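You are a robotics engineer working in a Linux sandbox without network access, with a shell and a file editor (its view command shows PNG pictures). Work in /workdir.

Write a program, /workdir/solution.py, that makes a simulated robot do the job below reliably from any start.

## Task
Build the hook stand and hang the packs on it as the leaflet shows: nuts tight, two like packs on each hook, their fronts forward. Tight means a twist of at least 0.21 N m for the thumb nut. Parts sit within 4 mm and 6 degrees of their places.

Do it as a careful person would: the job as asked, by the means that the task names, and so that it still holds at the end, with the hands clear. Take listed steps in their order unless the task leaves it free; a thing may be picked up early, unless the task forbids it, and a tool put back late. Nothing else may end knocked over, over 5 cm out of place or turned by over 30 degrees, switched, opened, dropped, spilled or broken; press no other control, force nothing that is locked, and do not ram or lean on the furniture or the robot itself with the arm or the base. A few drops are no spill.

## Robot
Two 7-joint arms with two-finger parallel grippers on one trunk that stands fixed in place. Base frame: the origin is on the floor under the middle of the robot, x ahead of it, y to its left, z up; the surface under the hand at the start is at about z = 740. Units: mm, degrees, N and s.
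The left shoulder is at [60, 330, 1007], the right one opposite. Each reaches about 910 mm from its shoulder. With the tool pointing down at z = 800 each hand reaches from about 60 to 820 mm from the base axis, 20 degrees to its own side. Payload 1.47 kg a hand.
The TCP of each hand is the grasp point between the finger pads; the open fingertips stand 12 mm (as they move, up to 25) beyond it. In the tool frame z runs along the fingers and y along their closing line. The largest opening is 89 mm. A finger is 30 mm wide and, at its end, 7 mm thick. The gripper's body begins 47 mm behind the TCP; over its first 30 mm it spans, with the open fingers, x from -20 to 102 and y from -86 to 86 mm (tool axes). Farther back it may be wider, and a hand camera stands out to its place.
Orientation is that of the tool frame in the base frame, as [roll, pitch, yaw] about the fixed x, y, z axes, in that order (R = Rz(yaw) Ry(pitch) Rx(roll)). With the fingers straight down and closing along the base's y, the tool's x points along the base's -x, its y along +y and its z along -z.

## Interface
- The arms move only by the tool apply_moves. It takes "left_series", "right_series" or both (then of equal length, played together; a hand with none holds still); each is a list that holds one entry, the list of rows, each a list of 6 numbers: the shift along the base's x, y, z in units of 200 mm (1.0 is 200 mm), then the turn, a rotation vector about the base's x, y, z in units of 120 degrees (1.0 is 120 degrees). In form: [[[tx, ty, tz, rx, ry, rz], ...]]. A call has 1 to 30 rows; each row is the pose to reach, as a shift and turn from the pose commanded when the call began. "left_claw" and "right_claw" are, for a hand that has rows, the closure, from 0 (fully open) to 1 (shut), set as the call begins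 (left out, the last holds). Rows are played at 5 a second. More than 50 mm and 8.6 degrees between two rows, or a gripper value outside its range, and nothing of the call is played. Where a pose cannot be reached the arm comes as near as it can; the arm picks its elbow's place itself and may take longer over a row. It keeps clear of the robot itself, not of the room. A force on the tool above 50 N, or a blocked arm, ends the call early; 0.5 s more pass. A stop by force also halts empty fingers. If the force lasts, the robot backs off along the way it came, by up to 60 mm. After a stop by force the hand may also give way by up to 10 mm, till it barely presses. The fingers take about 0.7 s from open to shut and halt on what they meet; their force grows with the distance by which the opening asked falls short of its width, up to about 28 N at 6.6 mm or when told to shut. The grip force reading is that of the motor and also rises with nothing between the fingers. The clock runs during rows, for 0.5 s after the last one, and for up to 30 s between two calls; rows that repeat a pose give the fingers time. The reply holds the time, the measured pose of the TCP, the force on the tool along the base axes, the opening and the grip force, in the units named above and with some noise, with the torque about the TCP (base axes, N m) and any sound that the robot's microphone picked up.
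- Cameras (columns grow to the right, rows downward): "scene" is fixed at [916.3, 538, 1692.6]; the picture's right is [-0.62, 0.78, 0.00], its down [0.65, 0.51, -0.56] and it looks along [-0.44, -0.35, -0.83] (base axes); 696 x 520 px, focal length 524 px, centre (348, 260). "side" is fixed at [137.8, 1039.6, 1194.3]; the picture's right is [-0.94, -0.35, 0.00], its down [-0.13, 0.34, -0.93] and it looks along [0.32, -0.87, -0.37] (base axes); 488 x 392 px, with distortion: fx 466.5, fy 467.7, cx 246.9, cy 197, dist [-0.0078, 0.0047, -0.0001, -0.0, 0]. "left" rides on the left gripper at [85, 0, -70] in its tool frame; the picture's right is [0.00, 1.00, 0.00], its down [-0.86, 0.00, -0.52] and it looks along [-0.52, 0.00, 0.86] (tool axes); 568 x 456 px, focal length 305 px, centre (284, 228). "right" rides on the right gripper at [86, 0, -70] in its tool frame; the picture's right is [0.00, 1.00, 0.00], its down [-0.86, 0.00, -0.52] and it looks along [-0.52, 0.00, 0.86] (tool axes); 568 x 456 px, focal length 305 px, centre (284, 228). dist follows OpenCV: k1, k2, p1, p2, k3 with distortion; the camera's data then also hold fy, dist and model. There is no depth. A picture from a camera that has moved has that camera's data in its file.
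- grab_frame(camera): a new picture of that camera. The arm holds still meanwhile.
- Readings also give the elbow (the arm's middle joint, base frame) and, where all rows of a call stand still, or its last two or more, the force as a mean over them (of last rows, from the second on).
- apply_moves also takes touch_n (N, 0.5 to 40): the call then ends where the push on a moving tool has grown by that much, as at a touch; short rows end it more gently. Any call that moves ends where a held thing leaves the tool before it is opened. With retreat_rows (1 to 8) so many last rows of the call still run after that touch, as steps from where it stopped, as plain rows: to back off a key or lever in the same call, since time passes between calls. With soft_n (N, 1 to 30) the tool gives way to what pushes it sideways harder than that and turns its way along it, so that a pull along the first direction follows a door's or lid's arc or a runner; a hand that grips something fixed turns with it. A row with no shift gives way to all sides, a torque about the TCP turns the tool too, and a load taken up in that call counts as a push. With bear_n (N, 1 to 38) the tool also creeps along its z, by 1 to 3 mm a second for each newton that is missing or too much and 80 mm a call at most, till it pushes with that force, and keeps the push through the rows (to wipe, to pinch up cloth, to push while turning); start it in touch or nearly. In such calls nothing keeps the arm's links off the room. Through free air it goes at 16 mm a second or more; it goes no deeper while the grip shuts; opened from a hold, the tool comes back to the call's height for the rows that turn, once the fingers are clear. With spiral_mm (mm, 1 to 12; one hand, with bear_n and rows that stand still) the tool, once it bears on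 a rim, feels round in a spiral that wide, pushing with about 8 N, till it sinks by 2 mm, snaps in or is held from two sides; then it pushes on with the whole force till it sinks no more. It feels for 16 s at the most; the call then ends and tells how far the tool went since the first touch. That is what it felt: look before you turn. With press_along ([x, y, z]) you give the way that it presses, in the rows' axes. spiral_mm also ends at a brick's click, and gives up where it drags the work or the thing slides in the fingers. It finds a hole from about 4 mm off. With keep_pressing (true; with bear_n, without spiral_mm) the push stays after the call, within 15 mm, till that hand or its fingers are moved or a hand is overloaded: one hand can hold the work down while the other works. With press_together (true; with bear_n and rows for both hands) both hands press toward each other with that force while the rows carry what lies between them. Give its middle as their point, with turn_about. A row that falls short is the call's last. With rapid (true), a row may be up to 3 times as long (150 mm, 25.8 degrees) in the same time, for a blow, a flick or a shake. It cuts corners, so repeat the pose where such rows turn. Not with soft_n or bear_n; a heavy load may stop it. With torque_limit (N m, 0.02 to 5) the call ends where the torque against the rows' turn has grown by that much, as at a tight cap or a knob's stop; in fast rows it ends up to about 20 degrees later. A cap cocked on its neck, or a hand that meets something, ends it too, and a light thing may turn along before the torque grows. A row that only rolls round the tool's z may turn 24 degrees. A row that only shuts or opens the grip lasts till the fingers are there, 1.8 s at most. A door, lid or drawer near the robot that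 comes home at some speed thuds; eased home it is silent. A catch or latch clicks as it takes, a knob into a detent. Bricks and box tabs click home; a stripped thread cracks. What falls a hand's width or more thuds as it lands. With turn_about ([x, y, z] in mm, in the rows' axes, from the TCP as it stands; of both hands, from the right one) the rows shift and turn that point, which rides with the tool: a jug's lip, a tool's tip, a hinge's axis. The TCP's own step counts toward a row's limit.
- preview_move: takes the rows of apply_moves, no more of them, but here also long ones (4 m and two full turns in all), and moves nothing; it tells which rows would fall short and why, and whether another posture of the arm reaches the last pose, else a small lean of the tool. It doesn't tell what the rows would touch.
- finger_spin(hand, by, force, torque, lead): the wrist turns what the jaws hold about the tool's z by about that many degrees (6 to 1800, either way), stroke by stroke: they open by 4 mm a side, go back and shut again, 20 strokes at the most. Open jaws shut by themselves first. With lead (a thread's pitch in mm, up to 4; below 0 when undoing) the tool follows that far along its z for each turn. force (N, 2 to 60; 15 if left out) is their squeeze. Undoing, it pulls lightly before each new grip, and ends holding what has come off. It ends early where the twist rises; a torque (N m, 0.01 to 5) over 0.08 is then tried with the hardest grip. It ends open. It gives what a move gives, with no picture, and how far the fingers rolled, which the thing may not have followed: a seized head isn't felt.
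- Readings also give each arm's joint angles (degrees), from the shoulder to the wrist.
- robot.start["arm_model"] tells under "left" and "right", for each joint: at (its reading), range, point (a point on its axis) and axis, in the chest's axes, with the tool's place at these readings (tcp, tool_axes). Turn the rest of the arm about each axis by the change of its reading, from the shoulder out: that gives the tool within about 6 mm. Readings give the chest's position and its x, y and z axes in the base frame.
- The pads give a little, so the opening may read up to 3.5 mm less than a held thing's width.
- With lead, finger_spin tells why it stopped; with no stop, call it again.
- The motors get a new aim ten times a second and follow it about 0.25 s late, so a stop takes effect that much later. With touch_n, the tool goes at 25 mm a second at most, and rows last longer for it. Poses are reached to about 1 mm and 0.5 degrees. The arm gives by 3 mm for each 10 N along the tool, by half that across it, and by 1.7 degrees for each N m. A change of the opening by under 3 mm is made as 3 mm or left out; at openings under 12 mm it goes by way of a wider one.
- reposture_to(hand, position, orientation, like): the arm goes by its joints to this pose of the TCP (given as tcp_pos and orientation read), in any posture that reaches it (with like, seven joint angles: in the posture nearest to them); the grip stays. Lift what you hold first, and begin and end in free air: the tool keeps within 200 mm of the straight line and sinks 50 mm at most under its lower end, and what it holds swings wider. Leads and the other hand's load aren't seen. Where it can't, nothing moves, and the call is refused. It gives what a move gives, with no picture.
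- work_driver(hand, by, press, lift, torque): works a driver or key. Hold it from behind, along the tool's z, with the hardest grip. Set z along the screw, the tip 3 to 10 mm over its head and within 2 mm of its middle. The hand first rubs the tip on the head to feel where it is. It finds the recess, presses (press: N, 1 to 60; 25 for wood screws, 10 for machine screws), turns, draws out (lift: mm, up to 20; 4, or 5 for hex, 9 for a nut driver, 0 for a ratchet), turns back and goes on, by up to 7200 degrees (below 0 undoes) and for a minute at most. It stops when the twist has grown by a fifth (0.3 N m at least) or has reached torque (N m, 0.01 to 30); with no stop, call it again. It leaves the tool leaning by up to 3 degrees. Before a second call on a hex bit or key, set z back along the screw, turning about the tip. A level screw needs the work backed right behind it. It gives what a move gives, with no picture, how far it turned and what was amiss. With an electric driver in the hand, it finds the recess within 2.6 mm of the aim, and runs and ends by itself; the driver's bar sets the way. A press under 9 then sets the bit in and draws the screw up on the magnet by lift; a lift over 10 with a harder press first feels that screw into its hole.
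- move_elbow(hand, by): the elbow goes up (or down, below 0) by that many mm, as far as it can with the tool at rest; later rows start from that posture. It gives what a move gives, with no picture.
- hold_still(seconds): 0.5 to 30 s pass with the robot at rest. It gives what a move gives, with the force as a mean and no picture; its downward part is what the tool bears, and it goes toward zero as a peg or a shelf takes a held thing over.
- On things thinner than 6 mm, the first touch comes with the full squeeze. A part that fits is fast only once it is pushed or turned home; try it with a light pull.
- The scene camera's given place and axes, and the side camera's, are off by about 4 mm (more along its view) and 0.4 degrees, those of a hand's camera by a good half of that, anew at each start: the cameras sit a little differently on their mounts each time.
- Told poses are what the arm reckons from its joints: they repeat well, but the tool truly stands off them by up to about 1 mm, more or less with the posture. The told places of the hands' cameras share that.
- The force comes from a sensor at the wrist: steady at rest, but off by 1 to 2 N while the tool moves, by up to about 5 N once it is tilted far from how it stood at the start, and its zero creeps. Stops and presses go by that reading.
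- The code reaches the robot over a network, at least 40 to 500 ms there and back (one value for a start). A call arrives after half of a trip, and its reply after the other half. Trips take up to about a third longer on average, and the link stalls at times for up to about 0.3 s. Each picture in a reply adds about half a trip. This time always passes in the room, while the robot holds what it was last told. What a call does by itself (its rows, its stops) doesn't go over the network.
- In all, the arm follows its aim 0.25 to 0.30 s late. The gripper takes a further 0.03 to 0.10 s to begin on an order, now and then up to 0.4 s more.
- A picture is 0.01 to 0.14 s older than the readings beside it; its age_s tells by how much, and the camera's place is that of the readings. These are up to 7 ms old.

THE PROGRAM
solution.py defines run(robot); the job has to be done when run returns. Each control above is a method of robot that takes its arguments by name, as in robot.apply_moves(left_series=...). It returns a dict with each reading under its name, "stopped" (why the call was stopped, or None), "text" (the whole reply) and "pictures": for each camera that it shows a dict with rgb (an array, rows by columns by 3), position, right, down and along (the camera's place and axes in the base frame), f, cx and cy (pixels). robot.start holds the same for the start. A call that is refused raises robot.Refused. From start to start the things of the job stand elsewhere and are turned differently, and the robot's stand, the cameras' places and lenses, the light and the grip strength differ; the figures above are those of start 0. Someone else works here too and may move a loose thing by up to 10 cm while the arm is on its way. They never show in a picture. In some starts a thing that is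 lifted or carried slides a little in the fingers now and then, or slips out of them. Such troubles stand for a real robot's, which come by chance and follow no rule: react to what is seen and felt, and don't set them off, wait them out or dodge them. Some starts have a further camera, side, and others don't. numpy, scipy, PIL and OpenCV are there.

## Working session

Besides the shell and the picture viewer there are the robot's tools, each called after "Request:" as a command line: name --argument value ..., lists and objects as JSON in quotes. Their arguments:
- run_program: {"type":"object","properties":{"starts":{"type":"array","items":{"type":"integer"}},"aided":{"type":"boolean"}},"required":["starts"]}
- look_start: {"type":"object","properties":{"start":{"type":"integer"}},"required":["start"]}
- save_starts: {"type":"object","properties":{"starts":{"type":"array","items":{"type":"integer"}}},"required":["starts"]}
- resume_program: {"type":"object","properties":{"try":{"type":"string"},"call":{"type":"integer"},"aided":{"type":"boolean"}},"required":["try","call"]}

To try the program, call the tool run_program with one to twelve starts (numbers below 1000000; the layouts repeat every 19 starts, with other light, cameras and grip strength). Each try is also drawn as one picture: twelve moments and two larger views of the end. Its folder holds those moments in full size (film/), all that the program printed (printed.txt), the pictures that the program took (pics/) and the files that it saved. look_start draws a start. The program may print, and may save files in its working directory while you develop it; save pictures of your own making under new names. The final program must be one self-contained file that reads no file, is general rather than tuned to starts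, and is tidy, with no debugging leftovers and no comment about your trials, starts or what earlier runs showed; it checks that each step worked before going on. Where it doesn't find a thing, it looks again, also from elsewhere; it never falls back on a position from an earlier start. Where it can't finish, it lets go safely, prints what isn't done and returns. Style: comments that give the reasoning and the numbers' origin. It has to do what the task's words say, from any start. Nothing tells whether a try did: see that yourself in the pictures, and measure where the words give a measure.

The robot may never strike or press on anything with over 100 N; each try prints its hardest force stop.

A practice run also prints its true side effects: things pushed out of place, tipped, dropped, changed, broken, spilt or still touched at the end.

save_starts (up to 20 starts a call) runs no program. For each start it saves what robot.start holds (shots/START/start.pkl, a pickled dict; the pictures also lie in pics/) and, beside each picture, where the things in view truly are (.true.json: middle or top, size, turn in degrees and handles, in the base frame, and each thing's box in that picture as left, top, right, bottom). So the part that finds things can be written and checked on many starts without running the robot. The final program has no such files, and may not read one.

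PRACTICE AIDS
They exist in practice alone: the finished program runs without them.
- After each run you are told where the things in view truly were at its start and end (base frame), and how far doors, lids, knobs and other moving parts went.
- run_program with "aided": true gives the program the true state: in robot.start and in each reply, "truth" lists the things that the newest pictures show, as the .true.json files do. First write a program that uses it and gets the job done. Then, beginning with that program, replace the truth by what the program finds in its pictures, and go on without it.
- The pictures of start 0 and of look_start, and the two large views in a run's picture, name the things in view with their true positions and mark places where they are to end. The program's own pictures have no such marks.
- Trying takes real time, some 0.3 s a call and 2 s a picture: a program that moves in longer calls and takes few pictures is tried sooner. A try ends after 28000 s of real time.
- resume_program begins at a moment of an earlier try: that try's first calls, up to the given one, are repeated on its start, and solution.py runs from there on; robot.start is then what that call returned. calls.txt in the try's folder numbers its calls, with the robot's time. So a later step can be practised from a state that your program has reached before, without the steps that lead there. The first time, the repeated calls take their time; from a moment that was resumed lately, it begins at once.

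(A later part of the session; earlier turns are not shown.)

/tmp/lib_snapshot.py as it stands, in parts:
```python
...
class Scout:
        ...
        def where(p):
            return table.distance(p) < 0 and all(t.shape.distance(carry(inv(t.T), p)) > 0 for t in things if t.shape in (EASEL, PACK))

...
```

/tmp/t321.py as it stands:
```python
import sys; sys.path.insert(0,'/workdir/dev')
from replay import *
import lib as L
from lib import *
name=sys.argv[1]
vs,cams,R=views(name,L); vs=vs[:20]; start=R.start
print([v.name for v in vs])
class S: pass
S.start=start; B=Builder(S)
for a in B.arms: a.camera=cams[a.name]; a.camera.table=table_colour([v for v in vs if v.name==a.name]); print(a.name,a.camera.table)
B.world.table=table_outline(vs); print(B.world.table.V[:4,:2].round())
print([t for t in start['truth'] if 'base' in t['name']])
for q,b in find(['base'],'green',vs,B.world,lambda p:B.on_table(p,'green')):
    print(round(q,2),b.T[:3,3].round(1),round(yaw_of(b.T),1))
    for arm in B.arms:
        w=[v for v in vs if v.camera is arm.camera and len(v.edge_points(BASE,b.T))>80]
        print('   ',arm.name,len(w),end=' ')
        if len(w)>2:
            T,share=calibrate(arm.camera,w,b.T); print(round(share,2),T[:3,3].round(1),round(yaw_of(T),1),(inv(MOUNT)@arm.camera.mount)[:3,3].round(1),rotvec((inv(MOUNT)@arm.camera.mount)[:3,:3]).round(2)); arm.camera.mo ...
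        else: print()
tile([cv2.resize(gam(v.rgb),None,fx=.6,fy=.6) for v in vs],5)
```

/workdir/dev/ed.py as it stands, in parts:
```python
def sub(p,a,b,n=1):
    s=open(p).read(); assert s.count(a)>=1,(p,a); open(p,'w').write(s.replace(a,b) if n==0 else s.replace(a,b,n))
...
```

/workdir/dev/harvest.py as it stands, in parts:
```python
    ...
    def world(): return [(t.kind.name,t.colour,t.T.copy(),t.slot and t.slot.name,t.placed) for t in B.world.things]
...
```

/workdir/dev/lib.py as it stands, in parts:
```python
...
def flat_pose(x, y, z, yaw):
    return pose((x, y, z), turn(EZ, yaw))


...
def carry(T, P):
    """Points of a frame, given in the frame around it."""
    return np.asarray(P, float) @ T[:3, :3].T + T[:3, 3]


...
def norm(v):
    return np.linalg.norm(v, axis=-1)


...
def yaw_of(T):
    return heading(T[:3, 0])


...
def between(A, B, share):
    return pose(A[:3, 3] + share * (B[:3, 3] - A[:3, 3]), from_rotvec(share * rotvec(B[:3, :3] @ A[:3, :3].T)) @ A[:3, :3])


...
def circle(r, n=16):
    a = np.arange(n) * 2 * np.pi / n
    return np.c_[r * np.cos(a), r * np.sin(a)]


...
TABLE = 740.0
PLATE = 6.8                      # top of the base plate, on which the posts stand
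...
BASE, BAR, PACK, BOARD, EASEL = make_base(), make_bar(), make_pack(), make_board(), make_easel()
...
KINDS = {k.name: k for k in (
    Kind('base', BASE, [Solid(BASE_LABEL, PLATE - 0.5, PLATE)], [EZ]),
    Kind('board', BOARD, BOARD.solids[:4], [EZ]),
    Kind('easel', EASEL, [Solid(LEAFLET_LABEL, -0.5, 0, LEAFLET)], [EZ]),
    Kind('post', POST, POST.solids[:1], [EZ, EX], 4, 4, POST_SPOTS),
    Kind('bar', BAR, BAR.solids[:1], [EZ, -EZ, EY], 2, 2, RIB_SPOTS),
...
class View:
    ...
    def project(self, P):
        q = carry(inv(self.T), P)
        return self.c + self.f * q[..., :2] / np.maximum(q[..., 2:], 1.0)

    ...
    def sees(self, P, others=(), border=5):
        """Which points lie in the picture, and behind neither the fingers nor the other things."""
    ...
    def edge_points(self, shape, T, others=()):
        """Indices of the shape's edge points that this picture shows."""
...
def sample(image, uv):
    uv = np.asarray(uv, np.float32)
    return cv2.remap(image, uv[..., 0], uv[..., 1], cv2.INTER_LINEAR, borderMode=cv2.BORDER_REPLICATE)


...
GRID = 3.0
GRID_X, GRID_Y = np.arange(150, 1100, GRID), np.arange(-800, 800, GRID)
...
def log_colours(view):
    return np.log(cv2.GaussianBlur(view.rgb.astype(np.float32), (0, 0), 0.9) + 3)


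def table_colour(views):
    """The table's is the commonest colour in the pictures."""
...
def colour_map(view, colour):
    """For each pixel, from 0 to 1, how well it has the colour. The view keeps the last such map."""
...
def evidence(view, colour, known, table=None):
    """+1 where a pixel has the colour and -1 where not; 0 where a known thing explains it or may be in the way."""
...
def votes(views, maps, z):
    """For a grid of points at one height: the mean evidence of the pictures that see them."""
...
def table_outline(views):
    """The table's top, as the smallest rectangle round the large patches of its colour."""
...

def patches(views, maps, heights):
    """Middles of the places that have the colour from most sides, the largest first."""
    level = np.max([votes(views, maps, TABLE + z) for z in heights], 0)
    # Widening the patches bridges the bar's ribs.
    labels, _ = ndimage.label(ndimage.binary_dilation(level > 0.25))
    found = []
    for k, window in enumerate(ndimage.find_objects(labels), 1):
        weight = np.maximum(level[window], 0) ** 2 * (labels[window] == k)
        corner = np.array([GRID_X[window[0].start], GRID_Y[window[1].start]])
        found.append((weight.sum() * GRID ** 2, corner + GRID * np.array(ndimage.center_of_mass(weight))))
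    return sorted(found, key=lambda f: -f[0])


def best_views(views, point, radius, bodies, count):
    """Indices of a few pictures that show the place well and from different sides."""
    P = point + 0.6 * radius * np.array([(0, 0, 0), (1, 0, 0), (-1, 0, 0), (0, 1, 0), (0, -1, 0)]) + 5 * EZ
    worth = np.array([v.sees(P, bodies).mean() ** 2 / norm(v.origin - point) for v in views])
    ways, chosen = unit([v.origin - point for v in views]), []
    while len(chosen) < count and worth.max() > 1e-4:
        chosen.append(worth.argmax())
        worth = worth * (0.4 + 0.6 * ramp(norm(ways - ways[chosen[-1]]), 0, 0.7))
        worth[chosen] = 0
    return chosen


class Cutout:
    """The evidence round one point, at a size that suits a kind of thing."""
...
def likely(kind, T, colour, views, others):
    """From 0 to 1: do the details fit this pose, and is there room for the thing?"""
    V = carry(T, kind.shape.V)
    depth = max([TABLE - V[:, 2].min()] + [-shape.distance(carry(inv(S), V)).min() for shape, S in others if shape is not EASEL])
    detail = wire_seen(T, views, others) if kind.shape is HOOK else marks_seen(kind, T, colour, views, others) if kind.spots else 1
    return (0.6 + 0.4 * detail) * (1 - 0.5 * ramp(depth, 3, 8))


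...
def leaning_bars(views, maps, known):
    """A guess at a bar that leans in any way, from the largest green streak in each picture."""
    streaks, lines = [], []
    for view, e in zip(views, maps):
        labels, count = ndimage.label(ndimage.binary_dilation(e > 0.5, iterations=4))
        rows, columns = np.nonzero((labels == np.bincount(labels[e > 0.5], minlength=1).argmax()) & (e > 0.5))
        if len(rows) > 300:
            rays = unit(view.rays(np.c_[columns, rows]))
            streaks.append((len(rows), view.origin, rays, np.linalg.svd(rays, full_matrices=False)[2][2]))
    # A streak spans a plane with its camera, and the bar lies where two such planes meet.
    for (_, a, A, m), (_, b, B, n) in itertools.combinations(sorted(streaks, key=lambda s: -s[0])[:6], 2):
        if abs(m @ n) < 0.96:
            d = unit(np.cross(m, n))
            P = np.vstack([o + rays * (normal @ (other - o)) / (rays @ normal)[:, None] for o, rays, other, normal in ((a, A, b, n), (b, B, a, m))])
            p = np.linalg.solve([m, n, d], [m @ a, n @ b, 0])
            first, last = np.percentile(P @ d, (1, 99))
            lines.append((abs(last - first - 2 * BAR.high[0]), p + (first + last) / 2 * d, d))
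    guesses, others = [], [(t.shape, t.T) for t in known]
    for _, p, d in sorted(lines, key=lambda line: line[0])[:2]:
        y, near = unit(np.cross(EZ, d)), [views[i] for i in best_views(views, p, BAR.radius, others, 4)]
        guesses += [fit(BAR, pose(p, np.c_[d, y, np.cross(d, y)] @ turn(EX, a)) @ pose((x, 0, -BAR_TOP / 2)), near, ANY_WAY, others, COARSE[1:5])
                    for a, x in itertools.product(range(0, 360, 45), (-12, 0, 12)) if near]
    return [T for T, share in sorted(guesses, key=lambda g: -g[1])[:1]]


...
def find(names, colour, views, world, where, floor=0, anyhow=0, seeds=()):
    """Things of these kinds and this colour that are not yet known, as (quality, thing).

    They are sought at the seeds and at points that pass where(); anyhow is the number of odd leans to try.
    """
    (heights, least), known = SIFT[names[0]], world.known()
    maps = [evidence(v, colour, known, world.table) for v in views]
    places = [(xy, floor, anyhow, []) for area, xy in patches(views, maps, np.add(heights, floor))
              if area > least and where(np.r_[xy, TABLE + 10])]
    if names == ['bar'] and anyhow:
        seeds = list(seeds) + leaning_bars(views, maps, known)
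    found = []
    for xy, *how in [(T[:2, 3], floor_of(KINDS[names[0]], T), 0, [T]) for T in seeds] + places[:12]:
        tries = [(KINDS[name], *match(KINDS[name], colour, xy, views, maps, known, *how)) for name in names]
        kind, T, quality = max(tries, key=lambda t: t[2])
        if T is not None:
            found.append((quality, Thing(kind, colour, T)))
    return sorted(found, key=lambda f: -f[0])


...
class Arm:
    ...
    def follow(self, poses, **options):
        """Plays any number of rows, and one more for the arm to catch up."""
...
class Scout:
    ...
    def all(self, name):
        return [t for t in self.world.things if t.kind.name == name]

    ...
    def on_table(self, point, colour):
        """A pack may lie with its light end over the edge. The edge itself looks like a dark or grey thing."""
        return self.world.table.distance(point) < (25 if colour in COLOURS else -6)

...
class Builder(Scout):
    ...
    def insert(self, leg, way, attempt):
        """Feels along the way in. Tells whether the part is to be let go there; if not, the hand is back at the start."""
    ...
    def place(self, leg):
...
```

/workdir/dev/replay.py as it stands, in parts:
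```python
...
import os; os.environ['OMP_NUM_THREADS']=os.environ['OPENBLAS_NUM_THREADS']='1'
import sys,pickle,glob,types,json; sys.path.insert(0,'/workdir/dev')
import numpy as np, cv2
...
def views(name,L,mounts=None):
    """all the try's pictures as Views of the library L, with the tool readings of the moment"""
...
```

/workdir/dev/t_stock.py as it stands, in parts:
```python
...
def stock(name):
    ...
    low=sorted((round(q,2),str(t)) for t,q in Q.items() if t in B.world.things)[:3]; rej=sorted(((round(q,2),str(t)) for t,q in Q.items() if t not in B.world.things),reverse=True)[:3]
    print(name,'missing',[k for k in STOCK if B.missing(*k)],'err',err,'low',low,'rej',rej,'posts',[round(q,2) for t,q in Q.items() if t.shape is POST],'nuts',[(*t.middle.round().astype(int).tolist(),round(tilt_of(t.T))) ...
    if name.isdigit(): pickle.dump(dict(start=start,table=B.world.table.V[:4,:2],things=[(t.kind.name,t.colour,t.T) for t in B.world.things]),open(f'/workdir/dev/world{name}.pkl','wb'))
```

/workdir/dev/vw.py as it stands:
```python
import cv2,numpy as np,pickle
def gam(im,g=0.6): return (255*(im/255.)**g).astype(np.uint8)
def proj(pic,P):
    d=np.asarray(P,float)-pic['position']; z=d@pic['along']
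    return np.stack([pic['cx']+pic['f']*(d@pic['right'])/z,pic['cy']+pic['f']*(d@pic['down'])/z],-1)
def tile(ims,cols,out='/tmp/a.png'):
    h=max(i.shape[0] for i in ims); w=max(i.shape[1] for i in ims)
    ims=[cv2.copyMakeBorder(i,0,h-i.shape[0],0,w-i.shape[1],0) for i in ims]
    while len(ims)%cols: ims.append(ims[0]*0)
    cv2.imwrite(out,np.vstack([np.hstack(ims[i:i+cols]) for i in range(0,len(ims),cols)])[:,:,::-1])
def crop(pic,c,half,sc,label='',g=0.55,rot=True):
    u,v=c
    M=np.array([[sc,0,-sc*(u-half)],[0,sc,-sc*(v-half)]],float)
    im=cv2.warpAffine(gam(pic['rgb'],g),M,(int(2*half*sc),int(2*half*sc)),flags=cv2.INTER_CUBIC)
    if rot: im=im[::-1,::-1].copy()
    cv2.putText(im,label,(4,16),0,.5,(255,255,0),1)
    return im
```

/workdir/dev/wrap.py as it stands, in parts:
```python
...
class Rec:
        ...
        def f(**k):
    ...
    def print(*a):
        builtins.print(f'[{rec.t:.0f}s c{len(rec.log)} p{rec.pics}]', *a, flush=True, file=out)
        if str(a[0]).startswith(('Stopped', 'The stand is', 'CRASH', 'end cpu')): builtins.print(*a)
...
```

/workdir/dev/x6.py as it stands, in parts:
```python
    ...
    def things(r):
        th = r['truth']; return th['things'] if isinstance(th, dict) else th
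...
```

View /tmp/a.png

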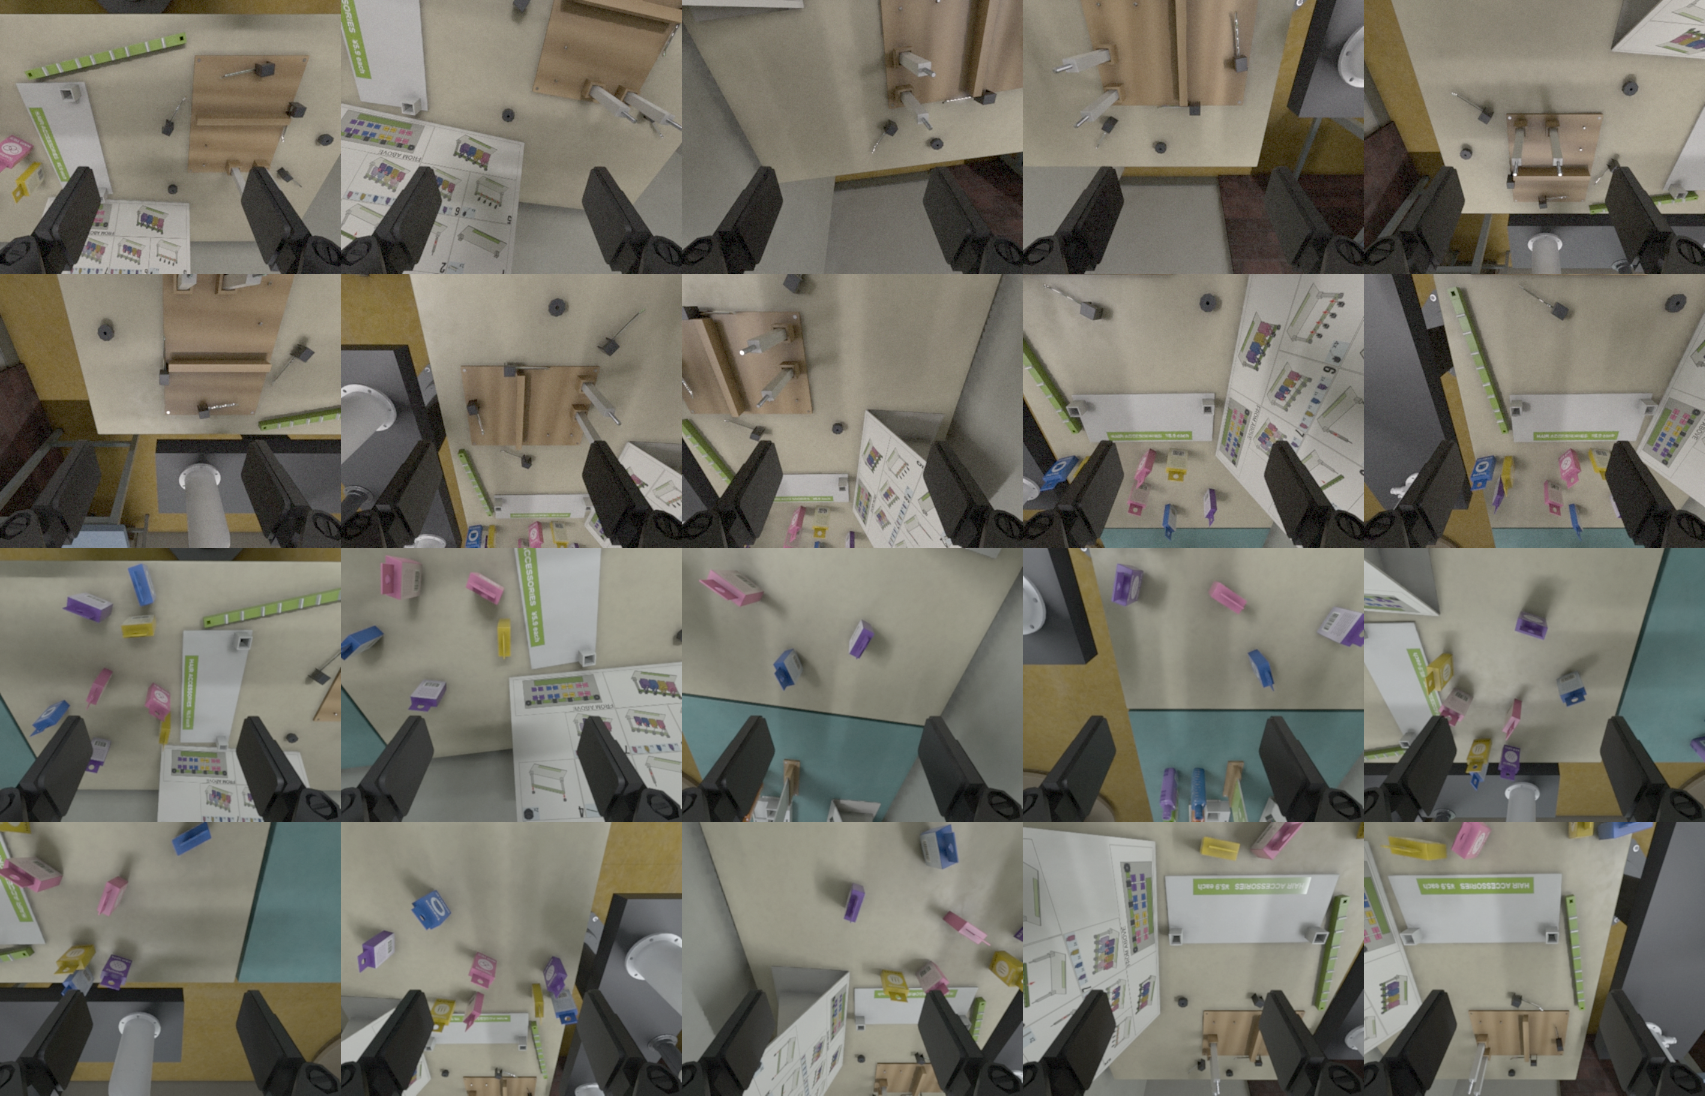

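```bash
cd /workdir && cat >> /tmp/t321.py <<'EOF'
t=[t for t in start['truth'] if 'base' in t['name']][0]
T=flat_pose(t['centre'][0],t['centre'][1],740,t['yaw'])
P=carry(T,np.array([(x,y,PLATE) for x in np.arange(-106,107,2.) for y in np.arange(-63,-37,1.)]))
ims=[]
for i,v in enumerate(vs):
    ok=v.sees(P)
    if ok.sum()>200:
        c=sample(log_colours(v)-np.float32(v.camera.table),v.project(P[ok])[None][:, :30000])[0]
        red,blue=c[:,0]-c[:,1],c[:,2]-c[:,1]; depth=np.hypot(red,blue); hue=np.degrees(np.arctan2(blue,red))
        m=sample(colour_map(v,'green'),v.project(P[ok])[None])[0]
        print(i,v.name,ok.sum(),'depth',np.percentile(depth,(25,50,75,90)).round(2),'hue',np.percentile(hue,(25,50,75)).round(),'map',m.mean().round(2))
        ims+= [gam(v.rgb),np.dstack([np.uint8(255*colour_map(v,'green'))]*3)]
maps=[evidence(v,'green',[],B.world.table) for v in vs]
print([(round(a),xy.round()) for a,xy in patches(vs,maps,[7])][:8])
tile([cv2.resize(i,None,fx=.6,fy=.6) for i in ims[:24]],6)
EOF
python3 /tmp/t321.py 029_start321 | tail -20; python3 /tmp/t321.py 029_start322 | tail -16
```

```text
 [ 933.  613.]]
[{'name': 'hook stand base', 'centre': [507.0, -70.0, 759.0], 'size': [324.0, 140.0, 39.0], 'yaw': 1.0, 'tilt': 0, 'foot_top_z': [740.0, 779.0]}]
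0.13 [237.4  84.9 740. ] 102.0
    left 7 0.34 [236.4  74.6 740. ] 102.3 [-0.9  1.3  3.5] [-0.56  0.03 -0.46]
    right 7 0.25 [234.7  90.3 740. ] 102.1 [ 0.8 -0.4  1. ] [-0.77  0.28 -0.15]
0 left 2362 depth [0.26 0.53 0.73 0.83] hue [-127. -114. -110.] map 0.96
1 left 1535 depth [0.25 0.69 0.93 0.98] hue [-122. -110. -107.] map 0.84
6 left 2782 depth [0.23 0.27 0.33 0.4 ] hue [-132. -127. -123.] map 0.33
7 left 2311 depth [0.23 0.29 0.35 0.41] hue [-132. -127. -123.] map 0.42
8 left 2633 depth [0.23 0.39 0.6  0.7 ] hue [-131. -119. -113.] map 0.86
9 left 2699 depth [0.23 0.41 0.62 0.72] hue [-130. -118. -112.] map 0.86
10 right 2782 depth [0.2  0.42 0.69 0.81] hue [-130. -117. -111.] map 0.89
11 right 2148 depth [0.21 0.56 0.82 0.9 ] hue [-129. -113. -109.] map 0.75
14 right 2341 depth [0.15 0.3  0.58 1.06] hue [-133. -106.  -80.] map 0.28
15 right 1547 depth [0.16 0.41 0.77 0.84] hue [-121. -109.   37.] map 0.37
16 right 2522 depth [0.26 0.39 0.55 0.88] hue [-125. -118.  -84.] map 0.46
17 right 1919 depth [0.3  0.55 1.06 1.62] hue [-122. -107.  -85.] map 0.3
18 right 2782 depth [0.12 0.19 0.42 0.64] hue [-147. -123. -111.] map 0.42
19 right 2782 depth [0.17 0.47 0.82 0.9 ] hue [-132. -113. -109.] map 0.89
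[(1267, array([293.,  82.])), (616, array([ 580., -117.])), (283, array([327., -83.])), (258, array([ 430., -119.])), (5, array([ 496., -113.]))]
    right 8 0.27 [ 301.2 -127.6  740. ] 90.6 [-4.   0.8 -2.4] [ 0.35  0.29 -0.39]
0 left 1075 depth [0.34 0.58 0.74 0.81] hue [-124. -115. -111.] map 0.93
1 left 2782 depth [0.25 0.78 0.98 1.02] hue [-122. -109. -107.] map 0.99
4 left 904 depth [0.31 0.52 0.68 0.78] hue [-126. -116. -113.] map 0.92
6 left 2782 depth [0.24 0.35 0.48 0.55] hue [-131. -122. -117.] map 0.61
7 left 2782 depth [0.2  0.3  0.42 0.52] hue [-134. -124. -118.] map 0.76
8 left 2782 depth [0.17 0.42 0.73 0.82] hue [-135. -116. -111.] map 0.9
9 left 2782 depth [0.23 0.53 0.84 0.95] hue [-131. -114. -109.] map 0.93
10 right 2774 depth [0.33 0.57 0.76 0.85] hue [-122. -114. -110.] map 0.93
11 right 2782 depth [0.29 0.74 0.96 1.01] hue [-124. -110. -108.] map 0.93
14 right 2414 depth [0.34 0.8  0.88 0.93] hue [-122. -110. -109.] map 0.97
16 right 1742 depth [0.23 0.36 0.53 0.62] hue [-128. -119. -113.] map 0.64
17 right 2782 depth [0.23 0.42 0.72 0.86] hue [-125. -114. -109.] map 0.79
18 right 2782 depth [0.17 0.42 0.83 0.92] hue [-125. -112. -108.] map 0.78
19 right 2782 depth [0.19 0.47 0.85 0.95] hue [-125. -111. -108.] map 0.8
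[(3491, array([588., -40.])), (1435, array([363., -71.])), (22, array([ 755., -216.]))]
```

```bash
cd /workdir && cp -r src /tmp/src029 && cat > /tmp/t322.py <<'EOF'
import sys; sys.path.insert(0,'/workdir/dev')
from replay import *
import lib as L
from lib import *
ims=[]
for name in sys.argv[1:]:
    vs,cams,R=views(name,L); vs=vs[:20]; start=R.start
    for n,c in cams.items(): c.table=table_colour([v for v in vs if v.name==n])
    table=table_outline(vs)
    maps=[evidence(v,'green',[],table) for v in vs]
    lv=np.max([votes(vs,maps,TABLE+z) for z in (7,)],0); l2=np.max([votes(vs,maps,TABLE+z) for z in (20,26)],0)
    for l in (lv,l2):
        im=np.zeros(l.shape+(3,),np.uint8); im[l>-0.5]=(0,0,160); im[l>-0.2]=(0,160,160); im[l>0.25]=(255,255,255)
        im=cv2.resize(im[20:260,130:400],None,fx=1.3,fy=1.3,interpolation=cv2.INTER_NEAREST); cv2.putText(im,name,(4,16),0,.5,(255,255,0),1); ims.append(im)
tile(ims,6)
EOF
python3 /tmp/t322.py 029_start321 029_start322 029_start304 029_start307 029_start308 029_start309 029_start310 029_start311 029_start312 029_start313 029_start316 029_start317
```

```text
(no output)
```

View /tmp/a.png

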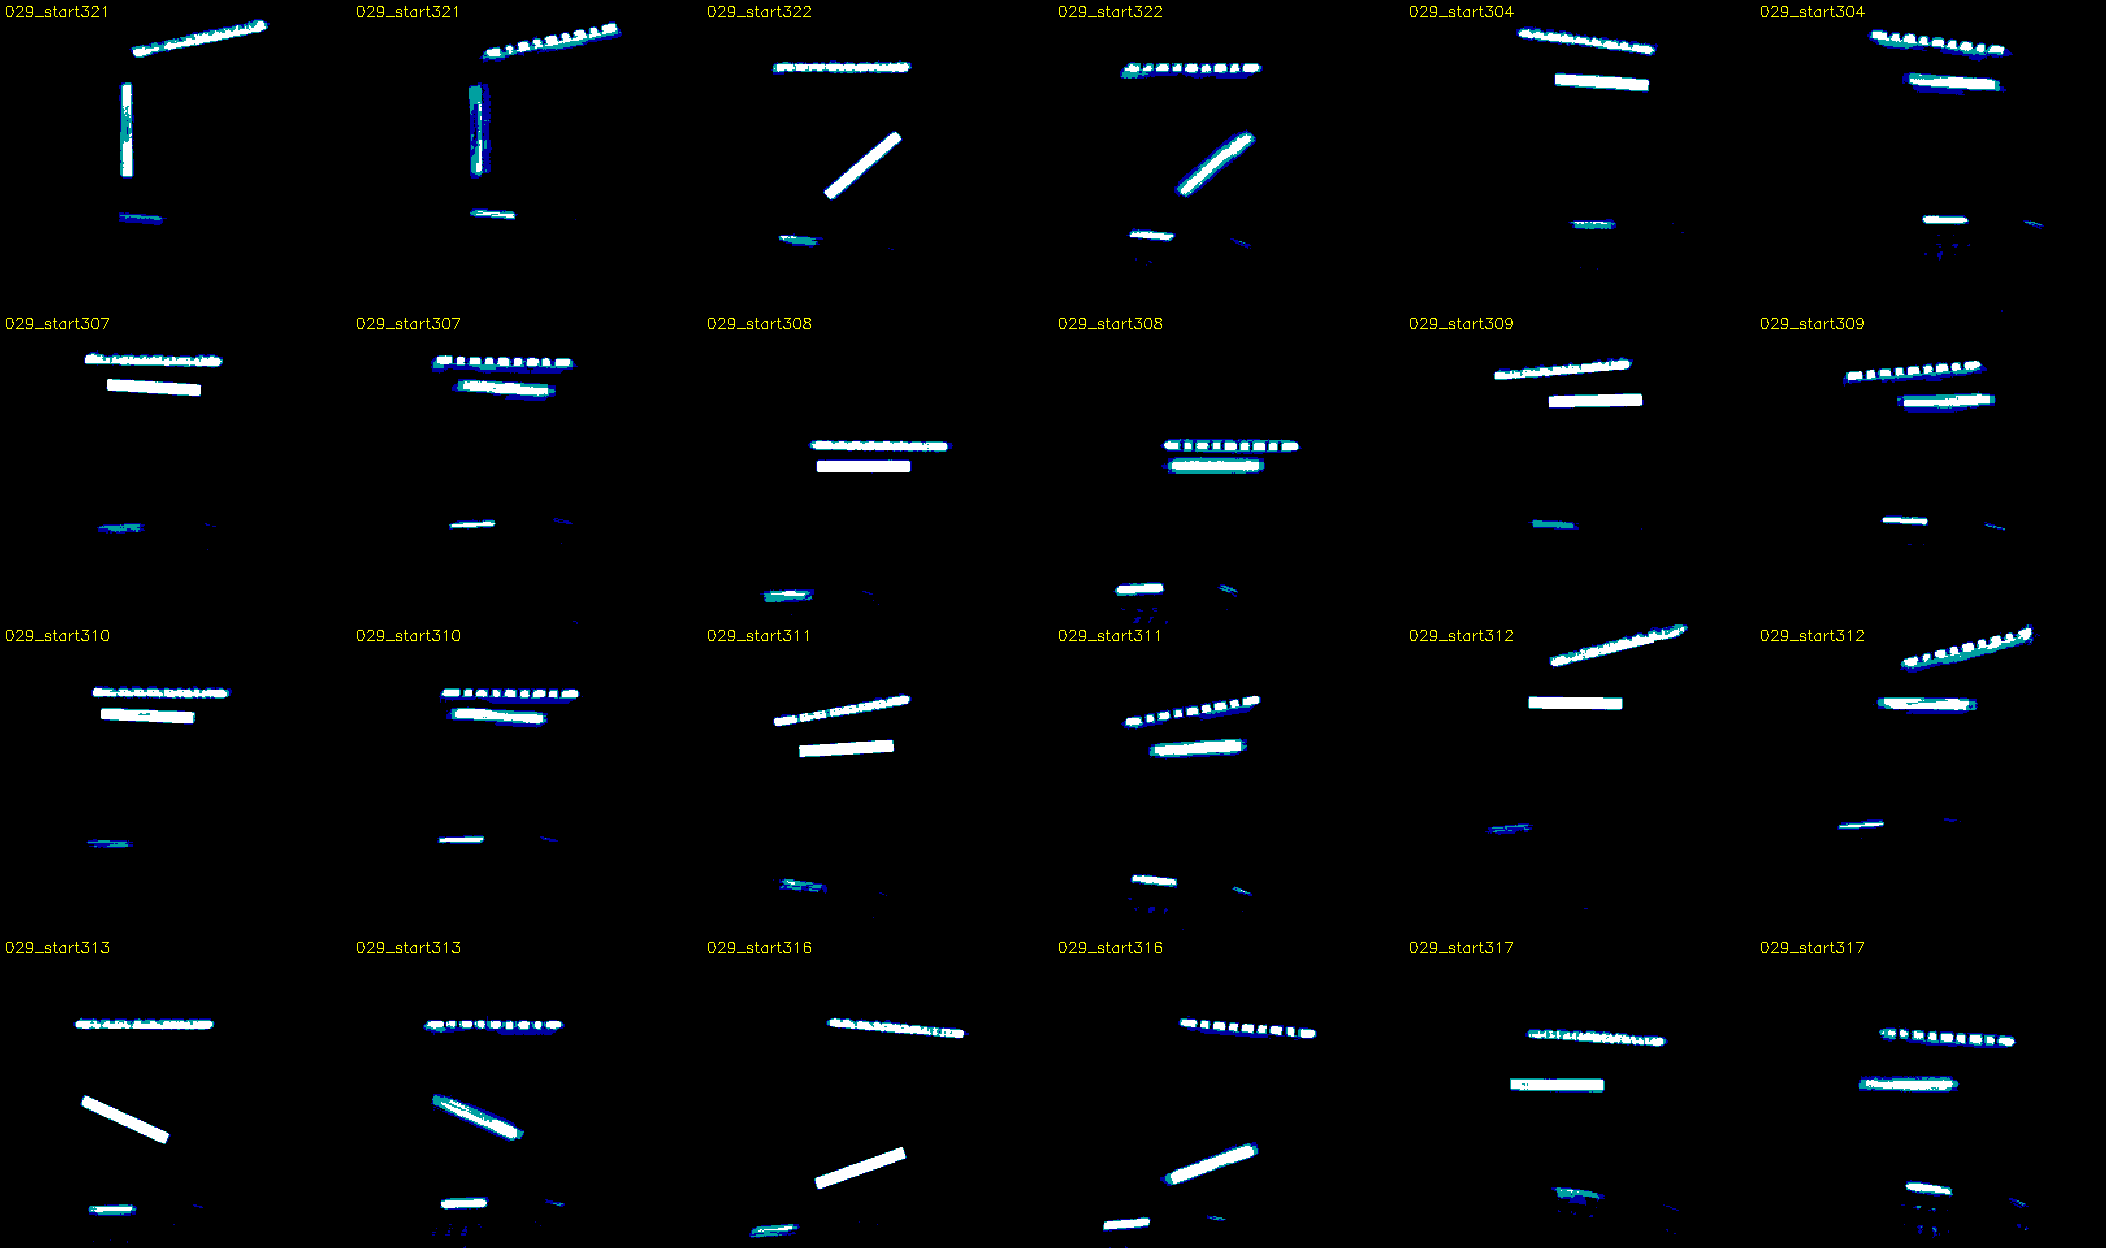

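```bash
cd /workdir && python3 - <<'EOF'
import sys; sys.path.insert(0,'dev')
from ed import *
between(D,'def patches(','def best_views(','''def patches(views, maps, heights, lenient):
    """Areas and middles of the places that have the colour from most sides, the largest first.

    Glare, or a thing in front, may hide the colour from many sides. If lenient, the places where about half do follow.
    """
    level, found = np.max([votes(views, maps, TABLE + z) for z in heights], 0), []
    for level in (level, np.minimum(level + 0.5, 1))[:1 + lenient]:
        # Widening the patches bridges the bar's ribs.
        labels, _ = ndimage.label(ndimage.binary_dilation(level > 0.25))
        more = []
        for k, window in enumerate(ndimage.find_objects(labels), 1):
            weight = np.maximum(level[window], 0) ** 2 * (labels[window] == k)
            corner = np.array([GRID_X[window[0].start], GRID_Y[window[1].start]])
            more.append((weight.sum() * GRID ** 2, corner + GRID * np.array(ndimage.center_of_mass(weight))))
        found += sorted(more, key=lambda f: -f[0])
    return found


''')
sub(D,'''    places = [(xy, floor, anyhow, []) for area, xy in patches(views, maps, np.add(heights, floor))
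              if area > least and where(np.r_[xy, TABLE + 10])]
''','''    places = []
    for area, xy in patches(views, maps, np.add(heights, floor), anyhow > 0 or not KINDS[names[0]].loose):
        if area > least and where(np.r_[xy, TABLE + 10]) and all(norm(xy - place[0]) > 12 for place in places):
            places.append((xy, floor, anyhow, []))
''')
sub(D,"labels, count = ndimage.label(ndimage.binary_dilation(e > 0.5, iterations=4))","labels, _ = ndimage.label(ndimage.binary_dilation(e > 0.5, iterations=4))")
EOF
grep -n "def patches" -A22 src/d_find.py | head -40; grep -n "patches(" dev/*.py | grep -v lib.py | head; bash dev/build.sh dev/wrap.py; (python3 dev/t_stock.py 029_start321 029_start322 029_start304 029_start307 029_start308 029_start309 > /tmp/s1.txt &  python3 dev/t_stock.py 029_start310 029_start311 029_start312 029_start313 029_start316 029_start317 > /tmp/s2.txt; wait); cat /tmp/s1.txt /tmp/s2.txt | sed 's/np.float64//g;s/np.float32//g'
```

```text
113:def patches(views, maps, heights, lenient):
114-    """Areas and middles of the places that have the colour from most sides, the largest first.
115-
116-    Glare, or a thing in front, may hide the colour from many sides. If lenient, the places where about half do follow.
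117-    """
118-    level, found = np.max([votes(views, maps, TABLE + z) for z in heights], 0), []
119-    for level in (level, np.minimum(level + 0.5, 1))[:1 + lenient]:
120-        # Widening the patches bridges the bar's ribs.
121-        labels, _ = ndimage.label(ndimage.binary_dilation(level > 0.25))
122-        more = []
123-        for k, window in enumerate(ndimage.find_objects(labels), 1):
124-            weight = np.maximum(level[window], 0) ** 2 * (labels[window] == k)
125-            corner = np.array([GRID_X[window[0].start], GRID_Y[window[1].start]])
126-            more.append((weight.sum() * GRID ** 2, corner + GRID * np.array(ndimage.center_of_mass(weight))))
127-        found += sorted(more, key=lambda f: -f[0])
128-    return found
129-
130-
131-def best_views(views, point, radius, bodies, count):
132-    """Indices of a few pictures that show the place well and from different sides."""
133-    P = point + 0.6 * radius * np.array([(0, 0, 0), (1, 0, 0), (-1, 0, 0), (0, 1, 0), (0, -1, 0)]) + 5 * EZ
134-    worth = np.array([v.sees(P, bodies).mean() ** 2 / norm(v.origin - point) for v in views])
135-    ways, chosen = unit([v.origin - point for v in views]), []
029_start321 missing [('bar', 'green')] err [('bar', 999)] low [((0.32), 'post'), ((0.37), 'post'), ((0.4), 'hook')] rej [((0.14), 'bar')] posts [(0.37), (0.32)] nuts [(644, 177, 749, 0), (480, 540, 749, 0)] 48s
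029_start322 missing [] err [] low [((0.36), 'post'), ((0.38), 'post'), ((0.45), 'pink pack')] rej [] posts [(0.38), (0.36)] nuts [(734, 252, 749, 0), (330, 123, 749, 0)] 45s
029_start304 missing [] err [] low [((0.34), 'blue pack'), ((0.4), 'post'), ((0.42), 'easel')] rej [] posts [(0.44), (0.4)] nuts [(470, 526, 749, 0), (635, 329, 749, 0)] 44s
029_start307 missing [] err [] low [((0.37), 'post'), ((0.41), 'post'), ((0.55), 'hook')] rej [] posts [(0.41), (0.37)] nuts [(376, 305, 757, 0), (539, 232, 757, 0)] 44s
029_start308 missing [] err [] low [((0.38), 'post'), ((0.46), 'post'), ((0.49), 'pink pack')] rej [] posts [(0.46), (0.38)] nuts [(433, 103, 749, 0), (800, 292, 749, 0)] 46s
029_start309 missing [] err [] low [((0.38), 'post'), ((0.42), 'post'), ((0.57), 'hook')] rej [] posts [(0.42), (0.38)] nuts [(580, 230, 757, 0), (631, 90, 749, 0)] 49s
029_start310 missing [] err [] low [((0.34), 'post'), ((0.36), 'post'), ((0.54), 'bar')] rej [] posts [(0.36), (0.34)] nuts [(276, -55, 749, 0), (468, 129, 757, 0)] 46s
029_start311 missing [] err [] low [((0.35), 'hook'), ((0.36), 'post'), ((0.41), 'post')] rej [] posts [(0.41), (0.36)] nuts [(564, 254, 757, 0), (665, 107, 751, 5)] 43s
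029_start312 missing [] err [] low [((0.35), 'post'), ((0.39), 'post'), ((0.44), 'hook')] rej [] posts [(0.39), (0.35)] nuts [(619, 347, 749, 0), (562, 391, 749, 0)] 43s
029_start313 missing [] err [] low [((0.33), 'post'), ((0.4), 'post'), ((0.51), 'hook')] rej [] posts [(0.4), (0.33)] nuts [(493, 209, 757, 0), (621, 351, 754, 90)] 48s
029_start316 missing [] err [] low [((0.4), 'post'), ((0.44), 'post'), ((0.51), 'blue pack')] rej [] posts [(0.44), (0.4)] nuts [(564, 405, 749, 0), (635, 398, 749, 0)] 43s
029_start317 missing [] err [] low [((0.32), 'post'), ((0.33), 'post'), ((0.45), 'blue pack')] rej [] posts [(0.33), (0.32)] nuts [(528, 198, 753, 91), (382, 148, 749, 0)] 51s
```

```bash
cd /workdir && cat > /tmp/t3.py <<'EOF'
import sys; sys.path.insert(0,'/workdir/dev')
from t_stock import *
B,vs,truth,start=stock(sys.argv[1])
print([t for t in truth if 'bar' in t['name']])
known=B.world.known(); kind=KINDS['bar']
for q,t in find(['board'],'wood',vs,B.world,lambda p:B.on_table(p,'wood'))[:1]: B.world.things.append(t)
known=B.world.known(); others=[(t.shape,t.T) for t in known]
s0=L.settle
def st(kind,T,views,known,*a):
    r=s0(kind,T,views,known,*a); print('  seed',carry(T,kind.middle).round(),round(yaw_of(T)),T[2,:3].round(1),'->',carry(r[0],kind.middle).round(1),round(yaw_of(r[0]),1),r[0][2,:3].round(1),'share',round(r[1],2),'detail',round(likely(kind,r[0],'green',views,others),2)); st.views=views; return r
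L.settle=st
o0=Cutout.overlap
def ov(s,T):
    r=o0(s,T); print('      ov',r.round()); return r
Cutout.overlap=ov
res=find(['bar'],'green',vs,B.world,lambda p:B.on_table(p,'green'))
ims=[]
for q,t in res[:1]:
    print(q,t.middle)
    for v in st.views:
        im=gam(v.rgb).copy()
        for uv in v.project(carry(t.T,BAR.P[v.edge_points(BAR,t.T,others)])): cv2.circle(im,np.int32(uv.round()),0,(255,0,0),-1)
        ims+=[im]
    for v in st.views: ims.append(np.dstack([np.uint8(127+127*evidence(v,'green',known,B.world.table))]*3))
tile(ims,len(st.views))
EOF
python3 /tmp/t3.py 029_start321
```

```text
[{'name': 'crossbar', 'centre': [296.0, 47.0, 752.0], 'size': [308.0, 16.0, 24.0], 'yaw': 102.0, 'tilt': 0, 'foot_top_z': [740.0, 764.0]}]
  seed [300.  46. 750.] 100 [0. 0. 1.] -> [302.   48.1 748.6] 102.0 [-0.  -0.4  0.9] share 0.53 detail 0.54
      ov [361. 840.]
      ov [297. 636.]
      ov [332. 647.]
      ov [522. 895.]
      ov [184. 477.]
  seed [300.  46. 754.] 100 [ 0.  0. -1.] -> [297.6  47.3 749.3] 102.0 [-0.   0.1 -1. ] share 0.65 detail 0.26
      ov [370. 758.]
      ov [301. 511.]
      ov [350. 580.]
      ov [520. 704.]
      ov [184. 363.]
0.1376411345666932 [302.02444286  48.08644401 748.55181838]
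```

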